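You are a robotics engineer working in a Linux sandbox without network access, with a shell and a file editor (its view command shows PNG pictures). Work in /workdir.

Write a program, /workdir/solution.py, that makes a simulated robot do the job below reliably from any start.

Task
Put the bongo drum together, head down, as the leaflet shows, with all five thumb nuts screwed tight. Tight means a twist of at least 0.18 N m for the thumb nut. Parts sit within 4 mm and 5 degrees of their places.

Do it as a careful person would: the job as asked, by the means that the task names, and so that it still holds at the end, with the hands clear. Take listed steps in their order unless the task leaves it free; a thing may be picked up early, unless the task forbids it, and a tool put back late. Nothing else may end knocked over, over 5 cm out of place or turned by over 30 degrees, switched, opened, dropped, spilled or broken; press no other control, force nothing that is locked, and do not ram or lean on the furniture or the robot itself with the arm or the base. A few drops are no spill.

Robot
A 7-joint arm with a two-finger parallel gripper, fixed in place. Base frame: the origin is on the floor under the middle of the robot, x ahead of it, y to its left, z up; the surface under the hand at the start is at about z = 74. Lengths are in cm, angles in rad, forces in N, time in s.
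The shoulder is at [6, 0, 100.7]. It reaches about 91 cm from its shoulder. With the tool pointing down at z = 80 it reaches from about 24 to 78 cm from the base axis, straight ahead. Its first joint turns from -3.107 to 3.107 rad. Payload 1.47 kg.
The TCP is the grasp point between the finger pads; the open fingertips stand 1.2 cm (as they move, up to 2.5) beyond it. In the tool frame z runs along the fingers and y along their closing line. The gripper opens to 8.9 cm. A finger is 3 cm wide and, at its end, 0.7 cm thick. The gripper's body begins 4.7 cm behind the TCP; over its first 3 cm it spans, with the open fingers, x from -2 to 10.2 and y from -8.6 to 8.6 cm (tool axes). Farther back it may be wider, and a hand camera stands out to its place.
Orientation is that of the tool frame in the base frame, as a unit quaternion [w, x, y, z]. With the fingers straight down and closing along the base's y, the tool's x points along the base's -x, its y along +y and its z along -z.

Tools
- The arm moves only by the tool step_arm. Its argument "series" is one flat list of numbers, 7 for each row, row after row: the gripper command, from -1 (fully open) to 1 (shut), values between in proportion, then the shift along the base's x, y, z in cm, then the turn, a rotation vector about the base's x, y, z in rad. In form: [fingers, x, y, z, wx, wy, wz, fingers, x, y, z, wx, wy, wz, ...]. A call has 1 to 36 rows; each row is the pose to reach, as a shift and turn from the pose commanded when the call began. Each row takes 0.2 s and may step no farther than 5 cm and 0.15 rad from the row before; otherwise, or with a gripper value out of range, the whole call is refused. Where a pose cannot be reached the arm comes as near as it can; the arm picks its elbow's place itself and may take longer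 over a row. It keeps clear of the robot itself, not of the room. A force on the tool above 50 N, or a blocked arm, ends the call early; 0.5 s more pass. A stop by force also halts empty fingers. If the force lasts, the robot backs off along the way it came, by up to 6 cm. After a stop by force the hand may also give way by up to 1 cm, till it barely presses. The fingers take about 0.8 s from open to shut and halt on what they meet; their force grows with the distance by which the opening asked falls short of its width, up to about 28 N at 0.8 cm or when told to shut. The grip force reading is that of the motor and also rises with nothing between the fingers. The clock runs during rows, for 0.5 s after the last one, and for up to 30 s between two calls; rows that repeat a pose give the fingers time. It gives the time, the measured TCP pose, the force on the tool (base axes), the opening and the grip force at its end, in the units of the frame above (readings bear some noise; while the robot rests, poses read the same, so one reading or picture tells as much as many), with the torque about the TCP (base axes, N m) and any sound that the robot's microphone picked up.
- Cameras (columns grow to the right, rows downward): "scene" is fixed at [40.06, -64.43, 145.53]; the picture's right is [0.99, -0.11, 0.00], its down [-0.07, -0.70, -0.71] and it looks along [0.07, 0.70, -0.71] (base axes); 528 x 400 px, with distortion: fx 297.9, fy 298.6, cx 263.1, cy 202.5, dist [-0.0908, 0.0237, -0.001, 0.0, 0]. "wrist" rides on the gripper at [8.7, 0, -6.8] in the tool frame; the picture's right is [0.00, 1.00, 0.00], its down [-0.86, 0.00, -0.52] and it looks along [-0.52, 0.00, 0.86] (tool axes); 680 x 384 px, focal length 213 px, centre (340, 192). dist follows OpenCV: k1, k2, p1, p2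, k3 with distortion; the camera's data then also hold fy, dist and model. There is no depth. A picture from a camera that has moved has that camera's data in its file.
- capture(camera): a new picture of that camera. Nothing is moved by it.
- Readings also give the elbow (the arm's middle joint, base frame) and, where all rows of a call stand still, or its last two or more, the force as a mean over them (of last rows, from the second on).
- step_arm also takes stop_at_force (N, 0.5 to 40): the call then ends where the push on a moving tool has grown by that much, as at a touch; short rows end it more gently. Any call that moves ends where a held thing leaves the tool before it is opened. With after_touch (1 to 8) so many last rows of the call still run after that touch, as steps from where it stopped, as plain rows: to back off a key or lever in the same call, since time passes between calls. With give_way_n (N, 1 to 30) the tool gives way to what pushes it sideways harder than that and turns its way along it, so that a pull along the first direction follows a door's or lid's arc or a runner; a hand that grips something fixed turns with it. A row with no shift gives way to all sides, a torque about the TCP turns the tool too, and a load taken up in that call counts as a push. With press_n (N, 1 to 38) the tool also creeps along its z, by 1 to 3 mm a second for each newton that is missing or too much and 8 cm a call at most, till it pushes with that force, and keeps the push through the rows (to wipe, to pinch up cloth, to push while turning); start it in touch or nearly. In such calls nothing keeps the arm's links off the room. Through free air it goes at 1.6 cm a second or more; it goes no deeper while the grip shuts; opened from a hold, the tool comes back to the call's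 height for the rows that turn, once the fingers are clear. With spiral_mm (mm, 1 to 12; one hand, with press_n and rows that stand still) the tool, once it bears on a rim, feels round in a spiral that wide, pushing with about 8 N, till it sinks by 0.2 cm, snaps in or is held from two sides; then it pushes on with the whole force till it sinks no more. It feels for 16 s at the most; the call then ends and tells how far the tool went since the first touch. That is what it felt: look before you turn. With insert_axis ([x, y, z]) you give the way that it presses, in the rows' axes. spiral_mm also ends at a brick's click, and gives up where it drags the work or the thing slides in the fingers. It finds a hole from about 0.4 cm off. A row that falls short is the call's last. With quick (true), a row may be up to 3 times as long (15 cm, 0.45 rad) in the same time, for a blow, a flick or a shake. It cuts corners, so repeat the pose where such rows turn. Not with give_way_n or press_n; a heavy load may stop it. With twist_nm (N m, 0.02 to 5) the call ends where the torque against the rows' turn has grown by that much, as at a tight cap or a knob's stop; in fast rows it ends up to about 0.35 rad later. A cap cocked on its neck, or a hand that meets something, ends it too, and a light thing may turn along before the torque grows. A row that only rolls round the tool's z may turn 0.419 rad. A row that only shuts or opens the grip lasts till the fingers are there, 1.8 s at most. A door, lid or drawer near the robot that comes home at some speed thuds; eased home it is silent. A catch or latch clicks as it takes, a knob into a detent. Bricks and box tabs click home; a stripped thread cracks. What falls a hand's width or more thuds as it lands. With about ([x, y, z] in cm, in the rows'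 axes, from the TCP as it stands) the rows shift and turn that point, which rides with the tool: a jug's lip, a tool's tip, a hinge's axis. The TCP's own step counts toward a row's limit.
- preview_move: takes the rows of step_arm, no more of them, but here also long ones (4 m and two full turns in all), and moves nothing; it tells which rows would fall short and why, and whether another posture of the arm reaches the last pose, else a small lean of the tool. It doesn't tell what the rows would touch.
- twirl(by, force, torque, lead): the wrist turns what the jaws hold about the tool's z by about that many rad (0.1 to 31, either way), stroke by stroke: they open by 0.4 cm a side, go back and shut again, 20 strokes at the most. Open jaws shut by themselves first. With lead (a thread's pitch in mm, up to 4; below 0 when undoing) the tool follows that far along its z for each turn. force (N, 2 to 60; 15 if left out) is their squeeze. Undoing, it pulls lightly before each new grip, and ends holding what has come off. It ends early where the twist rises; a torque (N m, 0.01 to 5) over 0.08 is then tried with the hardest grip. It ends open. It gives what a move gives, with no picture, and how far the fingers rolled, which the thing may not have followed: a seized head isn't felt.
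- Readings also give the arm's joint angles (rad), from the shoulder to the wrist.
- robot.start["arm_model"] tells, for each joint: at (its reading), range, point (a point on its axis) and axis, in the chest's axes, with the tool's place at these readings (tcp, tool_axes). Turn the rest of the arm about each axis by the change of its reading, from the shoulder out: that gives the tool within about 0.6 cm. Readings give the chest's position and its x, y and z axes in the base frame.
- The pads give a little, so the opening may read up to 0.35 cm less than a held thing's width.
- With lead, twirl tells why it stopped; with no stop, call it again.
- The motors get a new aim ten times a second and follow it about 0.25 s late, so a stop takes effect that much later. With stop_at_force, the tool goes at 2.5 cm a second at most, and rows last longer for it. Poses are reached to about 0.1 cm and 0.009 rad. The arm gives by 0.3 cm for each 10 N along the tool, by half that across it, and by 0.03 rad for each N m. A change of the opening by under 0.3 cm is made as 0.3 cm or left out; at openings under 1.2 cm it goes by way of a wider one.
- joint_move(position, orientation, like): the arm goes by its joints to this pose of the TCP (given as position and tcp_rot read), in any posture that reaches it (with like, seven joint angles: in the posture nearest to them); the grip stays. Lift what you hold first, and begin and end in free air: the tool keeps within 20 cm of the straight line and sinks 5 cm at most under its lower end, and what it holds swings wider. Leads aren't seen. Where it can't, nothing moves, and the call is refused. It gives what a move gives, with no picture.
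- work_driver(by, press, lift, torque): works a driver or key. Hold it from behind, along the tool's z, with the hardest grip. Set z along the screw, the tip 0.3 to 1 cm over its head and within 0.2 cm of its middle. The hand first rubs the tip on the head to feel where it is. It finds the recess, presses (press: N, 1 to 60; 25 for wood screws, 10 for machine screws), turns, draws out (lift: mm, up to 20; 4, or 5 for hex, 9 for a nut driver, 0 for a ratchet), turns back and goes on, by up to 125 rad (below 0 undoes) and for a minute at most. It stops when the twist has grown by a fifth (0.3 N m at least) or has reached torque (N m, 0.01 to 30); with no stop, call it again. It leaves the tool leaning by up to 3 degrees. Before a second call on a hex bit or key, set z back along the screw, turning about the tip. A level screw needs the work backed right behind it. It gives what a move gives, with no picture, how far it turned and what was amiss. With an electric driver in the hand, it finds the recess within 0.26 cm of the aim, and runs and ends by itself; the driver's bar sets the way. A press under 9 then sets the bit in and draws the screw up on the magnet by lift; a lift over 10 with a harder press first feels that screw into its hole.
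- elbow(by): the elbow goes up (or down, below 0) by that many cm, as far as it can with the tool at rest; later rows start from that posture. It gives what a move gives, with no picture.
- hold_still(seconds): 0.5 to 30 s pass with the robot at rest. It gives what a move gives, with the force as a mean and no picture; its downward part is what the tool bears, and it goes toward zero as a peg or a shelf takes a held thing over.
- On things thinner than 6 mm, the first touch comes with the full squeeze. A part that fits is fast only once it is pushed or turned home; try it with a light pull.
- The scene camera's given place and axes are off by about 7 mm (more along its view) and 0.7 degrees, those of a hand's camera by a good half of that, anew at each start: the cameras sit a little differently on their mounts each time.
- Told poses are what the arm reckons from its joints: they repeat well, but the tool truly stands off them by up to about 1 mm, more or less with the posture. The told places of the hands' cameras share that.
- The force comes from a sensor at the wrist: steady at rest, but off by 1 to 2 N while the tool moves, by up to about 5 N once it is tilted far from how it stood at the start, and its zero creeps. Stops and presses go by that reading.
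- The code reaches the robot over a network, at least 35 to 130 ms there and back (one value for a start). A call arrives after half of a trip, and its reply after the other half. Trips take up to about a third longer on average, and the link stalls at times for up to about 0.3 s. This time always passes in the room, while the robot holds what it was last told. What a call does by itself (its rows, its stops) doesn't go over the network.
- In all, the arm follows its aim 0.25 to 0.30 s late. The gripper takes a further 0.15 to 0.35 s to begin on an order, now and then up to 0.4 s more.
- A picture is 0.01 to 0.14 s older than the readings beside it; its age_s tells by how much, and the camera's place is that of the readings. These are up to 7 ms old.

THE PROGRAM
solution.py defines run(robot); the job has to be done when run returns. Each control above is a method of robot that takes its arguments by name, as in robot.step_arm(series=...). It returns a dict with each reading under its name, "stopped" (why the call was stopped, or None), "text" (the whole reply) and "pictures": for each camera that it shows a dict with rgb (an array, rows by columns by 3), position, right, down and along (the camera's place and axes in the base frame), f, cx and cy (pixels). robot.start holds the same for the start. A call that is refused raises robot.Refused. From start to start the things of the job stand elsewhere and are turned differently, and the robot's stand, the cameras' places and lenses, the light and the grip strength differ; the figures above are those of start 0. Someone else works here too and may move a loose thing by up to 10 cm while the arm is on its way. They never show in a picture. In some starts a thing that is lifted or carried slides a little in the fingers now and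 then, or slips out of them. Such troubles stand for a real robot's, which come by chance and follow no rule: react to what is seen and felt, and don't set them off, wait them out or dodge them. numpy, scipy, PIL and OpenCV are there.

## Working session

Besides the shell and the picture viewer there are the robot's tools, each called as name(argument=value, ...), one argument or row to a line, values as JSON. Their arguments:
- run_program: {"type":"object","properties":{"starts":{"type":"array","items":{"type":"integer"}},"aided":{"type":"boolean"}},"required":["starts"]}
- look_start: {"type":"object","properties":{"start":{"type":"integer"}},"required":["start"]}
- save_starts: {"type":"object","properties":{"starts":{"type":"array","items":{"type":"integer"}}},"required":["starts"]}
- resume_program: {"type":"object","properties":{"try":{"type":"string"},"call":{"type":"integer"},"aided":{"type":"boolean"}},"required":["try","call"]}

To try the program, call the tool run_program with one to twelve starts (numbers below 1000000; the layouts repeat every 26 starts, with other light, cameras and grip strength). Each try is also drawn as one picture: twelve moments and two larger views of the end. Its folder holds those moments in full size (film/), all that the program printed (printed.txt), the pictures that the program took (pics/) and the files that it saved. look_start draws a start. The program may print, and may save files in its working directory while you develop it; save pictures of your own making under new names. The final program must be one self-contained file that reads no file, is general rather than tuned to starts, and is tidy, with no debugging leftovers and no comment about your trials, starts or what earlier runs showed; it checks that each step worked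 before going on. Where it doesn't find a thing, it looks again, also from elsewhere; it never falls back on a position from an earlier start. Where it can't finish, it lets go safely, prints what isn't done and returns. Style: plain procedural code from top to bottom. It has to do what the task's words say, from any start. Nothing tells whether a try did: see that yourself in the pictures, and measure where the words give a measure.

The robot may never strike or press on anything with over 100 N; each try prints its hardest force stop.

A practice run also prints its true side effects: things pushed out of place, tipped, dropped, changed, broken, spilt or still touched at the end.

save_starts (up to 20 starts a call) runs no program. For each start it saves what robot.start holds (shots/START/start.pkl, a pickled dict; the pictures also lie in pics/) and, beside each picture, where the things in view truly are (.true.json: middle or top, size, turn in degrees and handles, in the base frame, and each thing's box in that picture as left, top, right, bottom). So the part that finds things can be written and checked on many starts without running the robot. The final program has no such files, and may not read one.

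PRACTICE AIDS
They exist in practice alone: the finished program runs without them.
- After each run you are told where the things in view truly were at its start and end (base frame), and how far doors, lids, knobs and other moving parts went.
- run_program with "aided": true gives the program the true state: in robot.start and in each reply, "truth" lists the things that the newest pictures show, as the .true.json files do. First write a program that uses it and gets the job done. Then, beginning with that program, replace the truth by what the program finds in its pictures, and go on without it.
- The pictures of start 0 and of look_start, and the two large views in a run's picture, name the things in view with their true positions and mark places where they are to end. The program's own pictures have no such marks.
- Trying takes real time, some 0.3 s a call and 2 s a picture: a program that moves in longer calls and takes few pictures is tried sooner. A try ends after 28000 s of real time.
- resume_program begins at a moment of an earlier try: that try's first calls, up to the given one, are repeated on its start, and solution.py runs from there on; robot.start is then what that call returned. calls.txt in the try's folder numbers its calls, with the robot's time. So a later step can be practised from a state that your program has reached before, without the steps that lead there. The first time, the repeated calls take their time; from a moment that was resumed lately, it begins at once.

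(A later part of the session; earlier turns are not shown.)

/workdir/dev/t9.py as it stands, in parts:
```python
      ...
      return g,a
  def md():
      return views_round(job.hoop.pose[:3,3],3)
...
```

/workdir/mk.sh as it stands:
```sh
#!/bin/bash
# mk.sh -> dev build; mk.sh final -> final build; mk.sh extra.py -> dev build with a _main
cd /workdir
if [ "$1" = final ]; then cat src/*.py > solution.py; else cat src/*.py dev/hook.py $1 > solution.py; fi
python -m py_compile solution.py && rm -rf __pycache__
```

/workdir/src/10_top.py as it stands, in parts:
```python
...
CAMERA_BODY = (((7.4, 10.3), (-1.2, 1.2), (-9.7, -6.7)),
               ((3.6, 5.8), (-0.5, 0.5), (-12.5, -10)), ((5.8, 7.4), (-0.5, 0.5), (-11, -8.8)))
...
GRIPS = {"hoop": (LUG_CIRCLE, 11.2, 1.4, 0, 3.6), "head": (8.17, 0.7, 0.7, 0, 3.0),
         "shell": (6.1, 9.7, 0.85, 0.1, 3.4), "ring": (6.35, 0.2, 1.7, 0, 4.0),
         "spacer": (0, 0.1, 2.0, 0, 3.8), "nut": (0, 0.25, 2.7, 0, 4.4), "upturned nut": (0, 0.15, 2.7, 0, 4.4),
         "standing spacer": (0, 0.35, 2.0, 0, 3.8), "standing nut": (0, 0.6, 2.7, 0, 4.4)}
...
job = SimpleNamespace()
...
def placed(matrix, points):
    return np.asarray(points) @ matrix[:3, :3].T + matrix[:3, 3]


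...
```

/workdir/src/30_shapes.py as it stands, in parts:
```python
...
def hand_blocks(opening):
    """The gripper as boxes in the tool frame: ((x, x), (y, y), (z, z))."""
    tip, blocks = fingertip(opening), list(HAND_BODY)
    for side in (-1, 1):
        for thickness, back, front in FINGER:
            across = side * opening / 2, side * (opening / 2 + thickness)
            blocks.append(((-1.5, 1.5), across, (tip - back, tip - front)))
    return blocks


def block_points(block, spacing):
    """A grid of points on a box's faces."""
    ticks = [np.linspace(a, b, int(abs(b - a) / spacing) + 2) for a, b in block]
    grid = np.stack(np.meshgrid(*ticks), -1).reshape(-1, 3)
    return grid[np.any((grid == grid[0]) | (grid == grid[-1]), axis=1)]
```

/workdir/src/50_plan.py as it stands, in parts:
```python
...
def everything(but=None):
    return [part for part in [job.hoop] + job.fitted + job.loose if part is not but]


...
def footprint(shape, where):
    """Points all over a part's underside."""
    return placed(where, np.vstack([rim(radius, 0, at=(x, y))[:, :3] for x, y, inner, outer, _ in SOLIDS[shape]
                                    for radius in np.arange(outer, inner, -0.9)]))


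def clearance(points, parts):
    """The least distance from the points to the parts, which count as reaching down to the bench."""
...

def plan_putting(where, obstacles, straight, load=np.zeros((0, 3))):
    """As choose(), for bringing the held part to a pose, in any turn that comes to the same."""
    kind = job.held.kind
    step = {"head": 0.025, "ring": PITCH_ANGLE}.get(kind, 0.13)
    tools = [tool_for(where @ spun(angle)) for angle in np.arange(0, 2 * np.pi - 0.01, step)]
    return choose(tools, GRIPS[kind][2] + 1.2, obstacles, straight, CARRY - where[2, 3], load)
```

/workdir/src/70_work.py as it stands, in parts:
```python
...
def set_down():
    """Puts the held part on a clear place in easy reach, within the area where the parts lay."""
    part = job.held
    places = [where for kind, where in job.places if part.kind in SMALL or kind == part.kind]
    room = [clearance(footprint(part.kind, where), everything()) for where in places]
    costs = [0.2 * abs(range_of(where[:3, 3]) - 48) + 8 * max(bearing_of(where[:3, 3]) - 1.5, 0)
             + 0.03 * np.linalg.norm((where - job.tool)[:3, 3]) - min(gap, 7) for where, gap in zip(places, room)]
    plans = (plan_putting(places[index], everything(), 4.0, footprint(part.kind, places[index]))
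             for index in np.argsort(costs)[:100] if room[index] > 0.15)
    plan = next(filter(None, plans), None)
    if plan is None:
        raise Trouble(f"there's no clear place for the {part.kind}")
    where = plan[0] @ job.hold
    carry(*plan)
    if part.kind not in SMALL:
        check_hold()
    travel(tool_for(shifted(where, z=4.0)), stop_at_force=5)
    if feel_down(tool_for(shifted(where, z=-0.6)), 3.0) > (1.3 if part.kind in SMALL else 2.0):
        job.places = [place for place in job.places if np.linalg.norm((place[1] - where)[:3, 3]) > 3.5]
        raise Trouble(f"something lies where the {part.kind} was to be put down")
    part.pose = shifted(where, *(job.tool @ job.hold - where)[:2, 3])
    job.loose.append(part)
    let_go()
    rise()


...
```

View /workdir/pics/a.png

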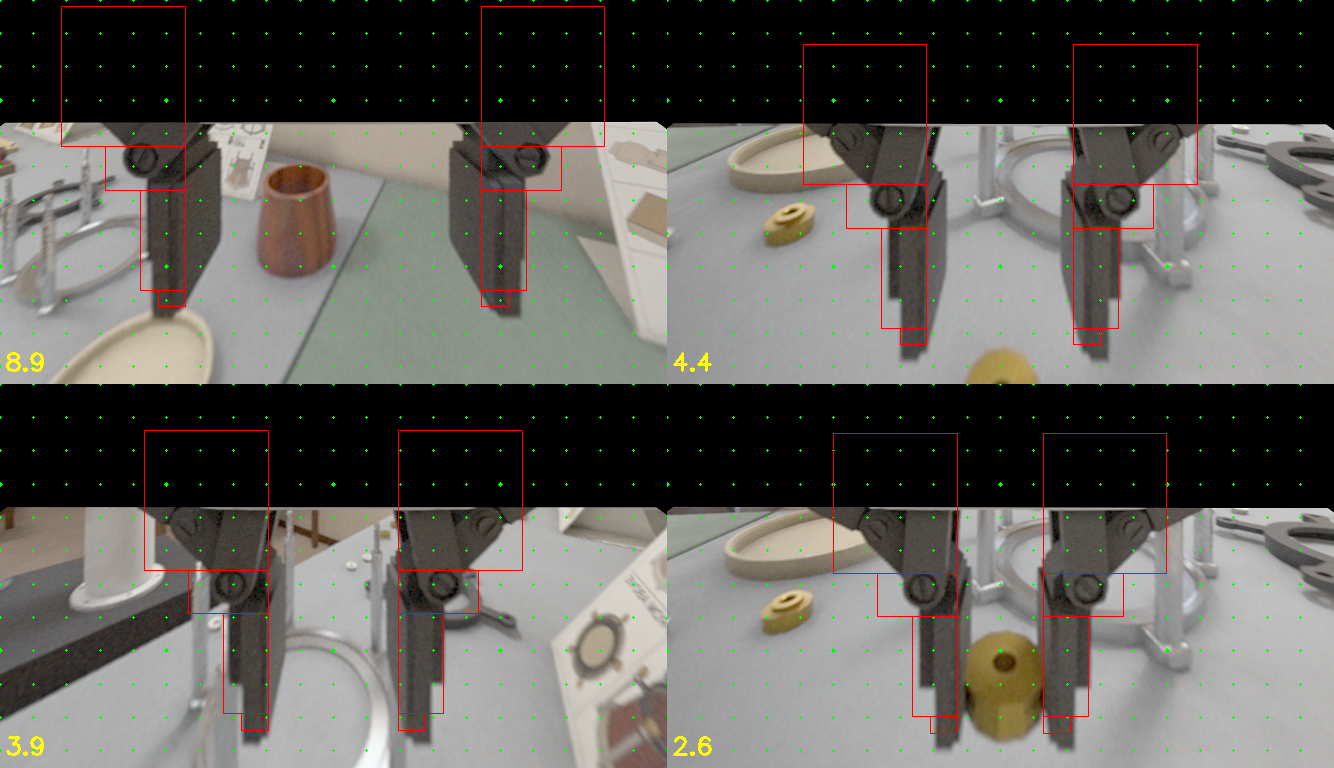

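```bash
cd /workdir && python - <<'E'
def sub(f,a,b):
    s=open(f).read(); assert s.count(a)==1,(f,a,s.count(a)); open(f,'w').write(s.replace(a,b))
sub('src/30_shapes.py','''            blocks.append(((-1.5, 1.5), across, (tip - back, tip - front)))
''','''            blocks.append(((-1.5, 1.5), across, (tip - back, tip - front)))
        blocks.append(((-1.2, 1.2), (side * 5, side * (5.9 + 0.3 * opening)), (-8.5, -4.3)))   # the knuckle
''')
P='src/50_plan.py'
sub(P,'''def plan_putting(where, obstacles, straight, load=np.zeros((0, 3))):''','''def plan_putting(where, obstacles, straight, load=np.zeros((0, 3)), room=0.2):''')
sub(P,'''CARRY - where[2, 3], load)''','''CARRY - where[2, 3], load, room)''')
sub('src/70_work.py','''    plans = (plan_putting(places[index], everything(), 4.0, footprint(part.kind, places[index]))
''','''    plans = (plan_putting(places[index], everything(), 4.0, footprint(part.kind, places[index]), room=0.7)
''')
s=open('dev/t9.py').read()
s=s.replace("  def md():","""  pp=plan_putting
  def pp2(where,obs,*a,**k):
      r=pp(where,obs,*a,**k)
      if r and job.held.kind in('head','ring') and 'G' in os.environ:
          hand=np.vstack([block_points(b,.3) for b in hand_blocks(GRIPS[job.held.kind][2]+1.2)+list(CAMERA_BODY)]); job.robot.notes.append('put %s g%.2f'%(job.held.kind,clearance(placed(r[0],hand),obs)))
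      return r
  G['plan_putting']=pp2
  def md():""")
open('dev/t9.py','w').write(s)
E
(G=1 python dev/t9.py 0 1 2 4 5 6 7 8 9 10 11 12 > /tmp/a.txt 2>&1 &  G=1 python dev/t9.py 13 14 15 16 17 18 19 20 21 22 23 24 25 > /tmp/b.txt 2>&1; wait); cat /tmp/a.txt /tmp/b.txt | grep -v "^The drum" | sed 's/indirect r59 b46>r59 b46//' | cut -c1-420
```

```text
0 calls 312 joint 111 pull 0.0 put head g0.68 put ring g3.91 7s
1 calls 323 joint 123 pull 0.0 put head g0.65 sh:r78,l0.3,g10.0 put ring g3.91 13s
2 calls 323 joint 123 pull 0.0  put head g0.65 put ring g3.91 6s
4 calls 341 joint 117 pull 0.0 put head g0.62 put ring g3.91 sp:r17,l0.4,g5.3 nu:r21,l0.3,g10.0 19s
5 calls 340 joint 128 pull 0.0  put head g0.68 put ring g3.91 sp:r79,l0.3,g10.0 11s
6 calls 346 joint 122 pull 0.0 put head g0.67 put ring g3.91 sp:r24,l0.2,g10.0 sp:r20,l0.3,g4.1 21s
7 calls 341 joint 128 pull 0.0  put head g0.67 put ring g3.91 nu:r32,l0.2,g0.9 7s
8 calls 351 joint 129 pull 4.5  put head g0.69 put ring g3.91 nu:r78,l0.3,g10.0 nu:r41,l-0.0,g0.9 11s
9 calls 369 joint 133 pull 0.0  put head g0.65 ri:r80,l0.3,g10.0 put ring g2.79 nu:r44,l-0.0,g0.8 nu:r76,l0.2,g10.0 nu:r65,l0.2,g0.7 11s
10 calls 362 joint 138 pull 0.0  put head g0.68 put ring g3.91 nu:r75,l0.2,g10.0 nu:r79,l0.4,g10.0 12s
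11 calls 357 joint 120 pull 0.0 put head g0.64 put ring g3.91 sp:r44,l0.1,g1.0 nu:r83,l0.6,g10.0 nu:r70,l-0.0,g0.7 13s
12 calls 324 joint 124 pull 0.0  put head g0.68 put ring g3.91 6s
13 calls 397 joint 137 pull 0.0 indirect r43 b114>r44 b78  put head g0.66 put ring g3.91 sp:r75,l0.2,g3.1 sp:r85,l0.7,g10.0 sp:r42,l-0.1,g0.7 20s
14 calls 367 joint 131 pull 0.0  put head g0.69 put ring g3.91 sp:r79,l0.3,g10.0 12s
15 calls 344 joint 120 pull 0.0 put head g0.66 put ring g3.91 sp:r19,l-0.3,g2.8 sp:r21,l0.3,g1.4 nu:r25,l-0.0,g0.8 16s
16 calls 333 joint 121 pull 0.0 indirect r40 b-1>r40 b-18 put head g0.65 sh:r75,l0.2,g10.0 ri:r79,l0.2,g10.0 put ring g3.28 10s
17 calls 341 joint 117 pull 0.0 put head g0.65 put ring g3.91 sp:r24,l0.2,g2.2 nu:r25,l0.4,g0.8 13s
18 calls 358 joint 134 pull 0.0  put head g0.68 put ring g3.91 sp:r83,l0.6,g10.0 12s
19 calls 360 joint 127 pull 4.7 put head g0.66 ri:r81,l0.3,g10.0 put ring g2.79 sp:r45,l0.8,g0.7 nu:r48,l0.2,g0.6 12s
20 calls 354 joint 130 pull 0.0  put head g0.61 put ring g3.91 sp:r75,l0.2,g10.0 9s
21 calls 346 joint 122 pull 0.0 put head g0.65 put ring g3.91 sp:r21,l0.3,g3.2 sp:r23,l0.2,g2.1 18s
22 calls 352 joint 128 pull 0.0  put head g0.66 put ring g3.91 8s
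23 calls 322 joint 122 pull 0.0  put head g0.66 put ring g3.91 5s
24 calls 327 joint 127 pull 0.0  put head g0.61 put ring g3.91 sp:r38,l-0.0,g0.9 6s
25 calls 346 joint 122 pull 0.0 put head g0.64 put ring g3.91 sp:r22,l0.4,g1.7 nu:r45,l-0.0,g0.6 10s
```

```bash
cd /workdir && dev/lg 016_start11 268 312 230; echo; dev/lg 016_start15 309 316 330; echo; dev/lg 016_start19 80 89 200
```

```text
268 PIC 80 >measure_drum>views_round>look
269 joint ure_drum>views_round>cross t 455.1 [51.54, 29.14, 96.02] F [-0.7, 0.3, 0.3] w 3.19 q [0.5, 0.24, 0.08, 1.76, -0.02, 1.14, -2.08] 
270 PIC 81 >measure_drum>views_round>look
 fitW hoop 3 at [51.47 29.16 74.] tilt [-0. -0.] d [-0.03 0.02 -0.] [0. -0. -0.2] agree [0.68 1315.]
 fitW spacer @0 3 at [60.49 23.97 88.04] tilt [-0. -0.] d [-0.01 -0.02 0.04] [0. 0. 0.] agree [0.62 140.]
 fitW spacer @1 3 at [59.14 36.04 88.02] tilt [-0. -0.] d [-0.04 -0.1 0.02] [-0. 0. -0.] agree [0.73 116.]
 fitW spacer @2 3 at [47.25 38.61 88.01] tilt [-0. -0.] d [0.04 -0.04 0.01] [0. -0. -0.] agree [0.62 92.]
 fitW spacer @3 3 at [41.12 28.06 88.02] tilt [-0. -0.] d [-0.01 0.02 0.02] [-0. -0. 0.] agree [0.68 92.]
===== ('fit_spacer', 4) after call 270 real 661
271 >take>close_on>set_fingers t 459.1 [51.53, 29.14, 96.03] F [-0.4, 0.1, 0.6] w 3.8 q [0.5, 0.24, 0.08, 1.76, -0.02, 1.14, -2.08] 
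272 joint >fetch>take>close_on>cross t 460.6 [39.13, 19.62, 95.89] F [-0.4, 0.4, 0.8] w 3.8 q [0.52, -0.28, 0.01, 2.35, 0.0, 1.06, -1.4] 
273 >take>close_on>travel>move <8N> t 467.6 [39.16, 19.73, 80.65] F [-0.7, 0.1, 0.3] w 3.8 q [0.52, 0.02, 0.02, 2.54, 0.0, 0.58, -1.4] 
274 PIC 82 tch>take>close_on>confirm>look
 fitW spacer 1 at [39.2 19.67 74.] tilt [-0. -0.] d [0.07 -0.01 0.] [-0. -0. 0.] agree [0.85 75.]
275 g>fetch>take>close_on>move t 468.7 [39.17, 19.66, 79.62] F [-0.7, 0.1, 0.6] w 3.8 q [0.52, 0.05, 0.02, 2.55, 0.0, 0.54, -1.41] 
276 ke>close_on>feel_down>move <4.0N> t 470.9 [39.22, 19.7, 76.62] F [-0.9, 0.1, 0.4] w 3.8 q [0.52, 0.14, 0.02, 2.56, -0.0, 0.44, -1.4] 
277 >take>close_on>set_fingers t 472.3 [39.22, 19.69, 76.62] F [-0.9, 0.1, 0.4] w 1.95 q [0.52, 0.14, 0.02, 2.56, -0.0, 0.44, -1.4] 
278 acer>bring>fetch>take>move t 473.8 [39.19, 19.7, 80.52] F [-0.6, 0.4, 0.5] w 1.95 q [0.51, 0.03, 0.02, 2.54, 0.0, 0.57, -1.41] 
279 PIC 83 ing>fetch>take>check_hold>look
 fit spacer 1 at [39.21 19.64 77.9] tilt [0.1 0.1] d [0.02 -0.04 -0.] [-0. -0. 0.] agree [0.41 51.] hold [-0.07 0.01 2.62]
280 cer>bring>carry>go_up>move t 475.9 [39.21, 19.66, 95.97] F [-0.5, 0.5, 0.4] w 1.95 q [0.5, -0.27, 0.03, 2.34, 0.01, 1.07, -1.41] 
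281 joint t_spacer>bring>carry>cross t 478.2 [49.39, 19.01, 95.92] F [-0.4, 0.3, 0.7] w 1.95 q [0.35, 0.02, 0.06, 2.04, -0.0, 1.08, -0.05] 
282 PIC 84 >bring>line_up>check_hold>look
 fit spacer @4 1 at [49.31 18.95 93.3] tilt [-0.2 0.2] d [-0.04 -0.02 -0.] [-0. 0. 0.] agree [0.62 52.] hold [-0.11 0.01 2.62]
 fitW hoop 1 at [51.48 29.18 74.] tilt [-0. -0.] d [0.01 0.02 -0.] [-0. 0. 0.2] agree [0.75 407.]
283 _spacer>bring>line_up>move t 479.4 [49.47, 19.04, 94.33] F [-0.8, 0.3, 0.7] w 1.95 q [0.35, 0.04, 0.06, 2.06, -0.0, 1.04, -0.05] 
284 PIC 85 >bring>line_up>check_hold>look
 fit spacer @4 1 at [49.4 19. 91.71] tilt [0.1 0.] d [0.04 0.02 -0.] [0.1 -0.2 -0.] agree [0.67 52.] hold [-0.07 0.01 2.62]
 fitW hoop 1 at [51.48 29.19 74.] tilt [-0. -0.] d [0. 0.01 -0.] [-0. 0. 0.1] agree [0.73 350.]
285 _spacer>bring>line_up>move t 480.7 [49.48, 19.05, 93.82] F [-0.5, 0.2, 0.8] w 1.95 q [0.35, 0.05, 0.06, 2.07, 0.0, 1.02, -0.06] 
286 >lower_onto>feel_down>move <3.0N> t 481.8 [49.46, 19.06, 93.36] F [-0.7, 0.5, 0.4] w 1.89 q [0.35, 0.05, 0.06, 2.08, 0.0, 1.01, -0.06] stopped in row 3: TOUCH 
287 fit_spacer>lower_onto>move t 482.8 [49.48, 19.07, 93.95] F [-0.7, 0.2, 0.5] w 1.89 q [0.35, 0.04, 0.06, 2.07, 0.0, 1.03, -0.06] 
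288 PIC 86 r_onto>line_up>check_hold>look
 fit spacer @4 1 at [49.34 19. 91.32] tilt [0.8 0.2] d [-0.08 -0.04 -0.] [-0.4 0.8 0.] agree [0.19 51.] hold [-0.16 0.01 2.63]
 fitW hoop 1 at [51.48 29.16 74.] tilt [0. -0.] d [-0. -0.03 0.] [0. 0. -0.1] agree [0.72 331.]
289 er>lower_onto>line_up>move t 484.1 [49.53, 19.04, 93.92] F [-0.5, 0.6, 0.4] w 1.89 q [0.35, 0.03, 0.06, 2.09, -0.0, 1.0, -0.05] 
290 >lower_onto>feel_down>move <4.0N> t 485.4 [49.51, 19.05, 93.01] F [-0.9, 0.2, 0.6] w 1.89 q [0.35, 0.04, 0.06, 2.1, -0.0, 0.98, -0.05] stopped in row 4: TOUCH 
291 fit_spacer>lower_onto {'press_n': 8, 'spiral_mm': 3, 'insert_axis': [0, 0, -1]} t 488.1 [49.33, 18.95, 92.49] F [-0.2, 0.5, 0.7] w 1.89 q [0.35, 0.04, 0.06, 2.13, -0.0, 0.95, -0.05] stopped in row 2: it sank and bears again, o
elbow: [11.89, 2.49, 129.8]
joints allow a turn about the tool's z of: [2.967, -2.967]
the tool went since the first touch: [-0.17, -0.09, -0.54]
chest position: [0.0, -0.01, 100.71]
chest axes: [[1.0, 0.0, 0.0], [0.0, 1.0, 0.0], [0.0, 0.0, 1.0]]
stopped in row 2: it sank and bears again, or is held from two sides {'the tool went since the first touch': [-0.17, -0.09, -0.54]}
292 >lower_onto>feel_down>move <5.0N> t 489.1 [49.32, 18.95, 92.49] F [-0.4, 0.2, 1.0] w 1.89 q [0.35, 0.04, 0.06, 2.13, -0.0, 0.95, -0.05] stopped in row 2: TOUCH 
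293 fit_spacer>lower_onto>move t 490.1 [49.35, 18.96, 93.05] F [-0.5, 0.4, 0.6] w 1.89 q [0.35, 0.03, 0.06, 2.12, -0.0, 0.97, -0.05] 
294 PIC 87 r_onto>line_up>check_hold>look
 fit spacer @4 1 at [49.19 18.87 90.41] tilt [-0.5 -0.2] d [-0.08 -0.04 -0.01] [-0.1 0.1 0.] agree [0.26 51.] hold [-0.25 0.01 2.63]
 fitW hoop 1 at [51.47 29.19 74.] tilt [0. -0.] d [-0.01 0.03 -0.] [0. 0. 0.1] agree [0.76 295.]
295 er>lower_onto>line_up>move t 491.3 [49.55, 19.08, 93.07] F [-0.6, 0.1, 0.6] w 1.89 q [0.35, 0.05, 0.06, 2.1, 0.0, 0.98, -0.06] 
296 >lower_onto>feel_down>move <5.0N> t 492.4 [49.54, 19.08, 93.07] F [-0.8, 0.0, 0.8] w 1.89 q [0.35, 0.05, 0.06, 2.1, 0.0, 0.98, -0.06] stopped in row 2: TOUCH 
297 fit_spacer>lower_onto {'press_n': 8, 'spiral_mm': 4, 'insert_axis': [0, 0, -1]} t 496.7 [49.37, 18.96, 92.48] F [0.1, 0.9, 0.9] w 1.89 q [0.35, 0.04, 0.06, 2.12, 0.0, 0.96, -0.06] stopped in row 2: it sank and bears again, or 
elbow: [12.01, 2.49, 129.82]
joints allow a turn about the tool's z of: [2.967, -2.967]
the tool went since the first touch: [-0.2, -0.16, -0.57]
chest position: [0.0, -0.01, 100.71]
chest axes: [[1.0, 0.0, 0.0], [0.0, 1.0, 0.0], [0.0, 0.0, 1.0]]
stopped in row 2: it sank and bears again, or is held from two sides {'the tool went since the first touch': [-0.2, -0.16, -0.57]}
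298 >lower_onto>feel_down>move <5.0N> t 497.7 [49.37, 18.96, 92.48] F [-0.3, 0.7, 1.1] w 1.89 q [0.35, 0.04, 0.06, 2.12, 0.0, 0.96, -0.06] stopped in row 2: TOUCH 
299 fit_spacer>lower_onto>move t 498.7 [49.38, 18.93, 93.12] F [-0.7, 0.6, 0.9] w 1.89 q [0.35, 0.04, 0.07, 2.11, 0.0, 0.97, -0.06] 
300 PIC 88 r_onto>line_up>check_hold>look
 fit spacer @4 1 at [49.21 18.84 90.49] tilt [-0.2 -0.1] d [0. 0. 0.] [-0.1 0.1 -0.] agree [0.19 51.] hold [-0.25 0.01 2.63]
 fitW hoop 1 at [51.47 29.16 74.] tilt [0. -0.] d [0.01 -0.02 -0.] [0. 0. 0.] agree [0.76 298.]
301 er>lower_onto>line_up>move t 500.0 [49.52, 19.14, 93.12] F [-0.6, 0.5, 0.6] w 1.89 q [0.35, 0.04, 0.07, 2.1, 0.0, 0.98, -0.06] 
302 >lower_onto>feel_down>move <6.0N> t 501.0 [49.59, 19.1, 93.08] F [-0.9, 0.2, 0.8] w 1.89 q [0.35, 0.04, 0.07, 2.1, 0.0, 0.97, -0.06] stopped in row 2: TOUCH 
303 fit_spacer>lower_onto {'press_n': 8, 'spiral_mm': 5, 'insert_axis': [0, 0, -1]} t 505.3 [49.39, 18.93, 92.5] F [-0.2, 0.5, 0.8] w 1.85 q [0.34, 0.04, 0.07, 2.12, 0.0, 0.96, -0.06] stopped in row 2: it sank and bears again, or 
elbow: [12.0, 2.5, 129.7]
joints allow a turn about the tool's z of: [2.967, -2.967]
the tool went since the first touch: [-0.21, -0.17, -0.59]
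chest position: [0.0, -0.01, 100.71]
chest axes: [[1.0, 0.0, 0.0], [0.0, 1.0, 0.0], [0.0, 0.0, 1.0]]
stopped in row 2: it sank and bears again, or is held from two sides {'the tool went since the first touch': [-0.21, -0.17, -0.59]}
304 >lower_onto>feel_down>move <5.0N> t 506.4 [49.38, 18.93, 92.5] F [-0.5, 0.6, 1.1] w 1.85 q [0.34, 0.04, 0.07, 2.12, 0.0, 0.96, -0.06] stopped in row 2: TOUCH 
305 fit_spacer>lower_onto>move t 507.3 [49.39, 18.93, 93.1] F [-0.8, 0.2, 0.6] w 1.85 q [0.34, 0.04, 0.07, 2.11, 0.0, 0.97, -0.06] 
306 PIC 89 r_onto>line_up>check_hold>look
 fit spacer @4 1 at [49.21 18.83 90.47] tilt [-0.1 -0.1] d [-0.01 -0.01 0.] [0. -0. 0.] agree [0.28 50.] hold [-0.25 0.01 2.62]
 fitW hoop 1 at [51.49 29.19 74.] tilt [0. -0.] d [0.01 0.02 -0.] [0. 0. 0.3] agree [0.74 294.]
307 er>lower_onto>line_up>move t 508.6 [49.65, 19.1, 93.09] F [-1.1, 0.3, 0.8] w 1.85 q [0.34, 0.05, 0.07, 2.1, -0.0, 0.98, -0.07] 
TROUBLE the spacer doesn't go onto its seat fit_spacer>lower_onto
===== ('recover',) after call 307 real 760
308 >set_down>carry>go_up>move t 509.7 [49.65, 19.09, 95.94] F [-0.6, 0.1, 0.7] w 1.85 q [0.34, 0.02, 0.07, 2.05, 0.0, 1.06, -0.07] 
309 joint cover>set_down>carry>cross t 512.2 [48.32, 12.96, 95.97] F [-0.8, 0.4, 0.4] w 1.85 q [0.29, -0.08, -0.0, 2.15, 0.02, 1.07, -1.61] 
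310 PIC 90 cover>set_down>check_hold>look
 fit spacer @4 1 at [48.41 12.72 93.35] tilt [-0.1 0.5] d [0.02 -0.05 0.] [-0.5 -0.2 0.] agree [0.25 51.] hold [-0.3 0.01 2.62]
311 recover>set_down>move <5N> t 519.2 [48.21, 12.93, 80.59] F [-0.7, 0.2, 0.6] w 1.85 q [0.28, 0.18, 0.0, 2.34, 0.04, 0.62, -1.64] 
312 er>set_down>feel_down>move <3.0N> t 521.9 [48.35, 12.88, 76.67] F [-0.7, 0.3, 1.1] w 1.85 q [0.27, 0.28, 0.01, 2.34, 0.05, 0.52, -1.65] stopped in row 11: TOUCH 

309 PIC 91 >measure_drum>views_round>look
310 joint ure_drum>views_round>cross t 533.2 [43.29, -4.86, 96.0] F [-0.3, 0.1, -0.3] w 3.19 q [-0.1, -0.3, -0.02, 2.37, -0.01, 1.07, -2.09] 
311 PIC 92 >measure_drum>views_round>look
 fitW hoop 3 at [43.17 -4.84 74.] tilt [-0. 0.] d [-0.08 0.01 -0.] [-0. -0. -0.3] agree [0.64 1306.]
 fitW spacer @0 3 at [53.63 -4.46 88.07] tilt [-0. 0.] d [0.07 -0.06 0.07] [0. 0. -0.] agree [0.62 120.]
 fitW spacer @1 3 at [45.95 5.2 88.04] tilt [-0. 0.] d [-0.01 0.02 0.04] [-0. -0. -0.] agree [0.6 93.]
 fitW spacer @2 3 at [34.53 0.94 88.04] tilt [-0. 0.] d [0.03 0.02 0.04] [-0. -0. 0.] agree [0.64 93.]
 fitW spacer @3 3 at [35.01 -11.31 88.04] tilt [-0. 0.] d [-0.01 -0.02 0.04] [-0. -0. 0.] agree [0.76 99.]
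===== ('fit_spacer', 4) after call 311 real 782
312 >take>close_on>set_fingers t 537.7 [43.27, -4.89, 95.99] F [0.0, 0.1, -0.2] w 3.8 q [-0.1, -0.3, -0.03, 2.37, -0.01, 1.07, -2.08] 
313 joint >fetch>take>close_on>cross t 543.3 [27.02, 3.49, 96.06] F [0.0, -0.1, -0.4] w 3.8 q [0.17, -0.91, 0.06, 2.75, -0.03, 1.36, 2.22] 
314 >take>close_on>travel>move <8N> t 549.2 [27.02, 3.4, 83.46] F [-0.4, 0.2, -0.3] w 3.77 q [0.17, -0.71, 0.08, 3.04, -0.04, 0.87, 2.25] stopped in row 4: TOUCH 
TROUBLE the hand didn't get to its place ing>fetch>take>close_on>travel
===== ('recover',) after call 314 real 795
315 recover>set_fingers t 550.0 [27.02, 3.4, 83.48] F [-1.2, -0.1, -0.4] w 3.77 q [0.17, -0.71, 0.08, 3.04, -0.04, 0.88, 2.25] 
316 over>views_round>rise>move t 551.2 [27.0, 3.41, 87.52] F [0.0, 0.0, -0.4] w 3.8 q [0.17, -0.83, 0.08, 2.96, -0.03, 1.06, 2.23] 

80 >take>close_on>set_fingers t 129.9 [56.32, 27.94, 96.01] F [-0.3, 0.2, -0.2] w 3.0 q [0.55, 0.36, -0.05, 1.59, 0.02, 1.19, 2.08] 
81 joint >fetch>take>close_on>cross t 133.1 [31.23, 35.11, 96.65] F [0.1, -0.1, 0.0] w 3.0 q [0.91, -0.22, 0.04, 2.31, 0.02, 0.91, -0.09] 
82 PIC 29 tch>take>close_on>confirm>look
 fitW head 1 at [24.52 39.65 74.] tilt [0. -0.] d [0.03 -0.03 0.] [-0. 0. -0.] agree [0.86 162.]
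83 >take>close_on>travel>move <8N> t 140.2 [31.33, 35.11, 81.37] F [-0.1, 0.5, 0.0] w 3.0 q [0.89, 0.08, 0.06, 2.5, 0.03, 0.43, -0.1] 
84 PIC 30 tch>take>close_on>confirm>look
 fitW head 1 at [24.51 39.67 74.] tilt [0. -0.] d [-0.01 0.02 0.] [-0. 0. 0.] agree [0.83 142.]
85 g>fetch>take>close_on>move t 141.4 [31.24, 35.04, 80.35] F [-0.2, 0.1, 0.2] w 3.0 q [0.89, 0.1, 0.05, 2.51, 0.0, 0.39, -0.07] 
86 ke>close_on>feel_down>move <4.0N> t 143.4 [31.3, 35.13, 77.37] F [-0.1, 0.2, 0.1] w 3.0 q [0.89, 0.19, 0.05, 2.51, -0.01, 0.3, -0.08] 
87 >take>close_on>set_fingers t 144.8 [31.31, 35.13, 77.37] F [0.2, 0.0, 0.4] w 0.0 q [0.88, 0.19, 0.06, 2.51, 0.01, 0.3, -0.1] 
88 >take>close_on>set_fingers t 146.2 [31.31, 35.13, 77.37] F [0.3, 0.1, 0.0] w 3.0 q [0.88, 0.19, 0.06, 2.51, 0.01, 0.3, -0.1] 
TROUBLE the fingers missed the head part>bring>fetch>take>close_on
===== ('recover',) after call 88 real 247
89 recover>set_fingers t 147.0 [31.31, 35.13, 77.37] F [0.2, 0.3, 0.1] w 3.0 q [0.88, 0.19, 0.06, 2.51, 0.01, 0.3, -0.1] 
```

```bash
cd /workdir && ./mk.sh && rm -rf src_v3 && cp -r src src_v3
```

```text
(no output)
```

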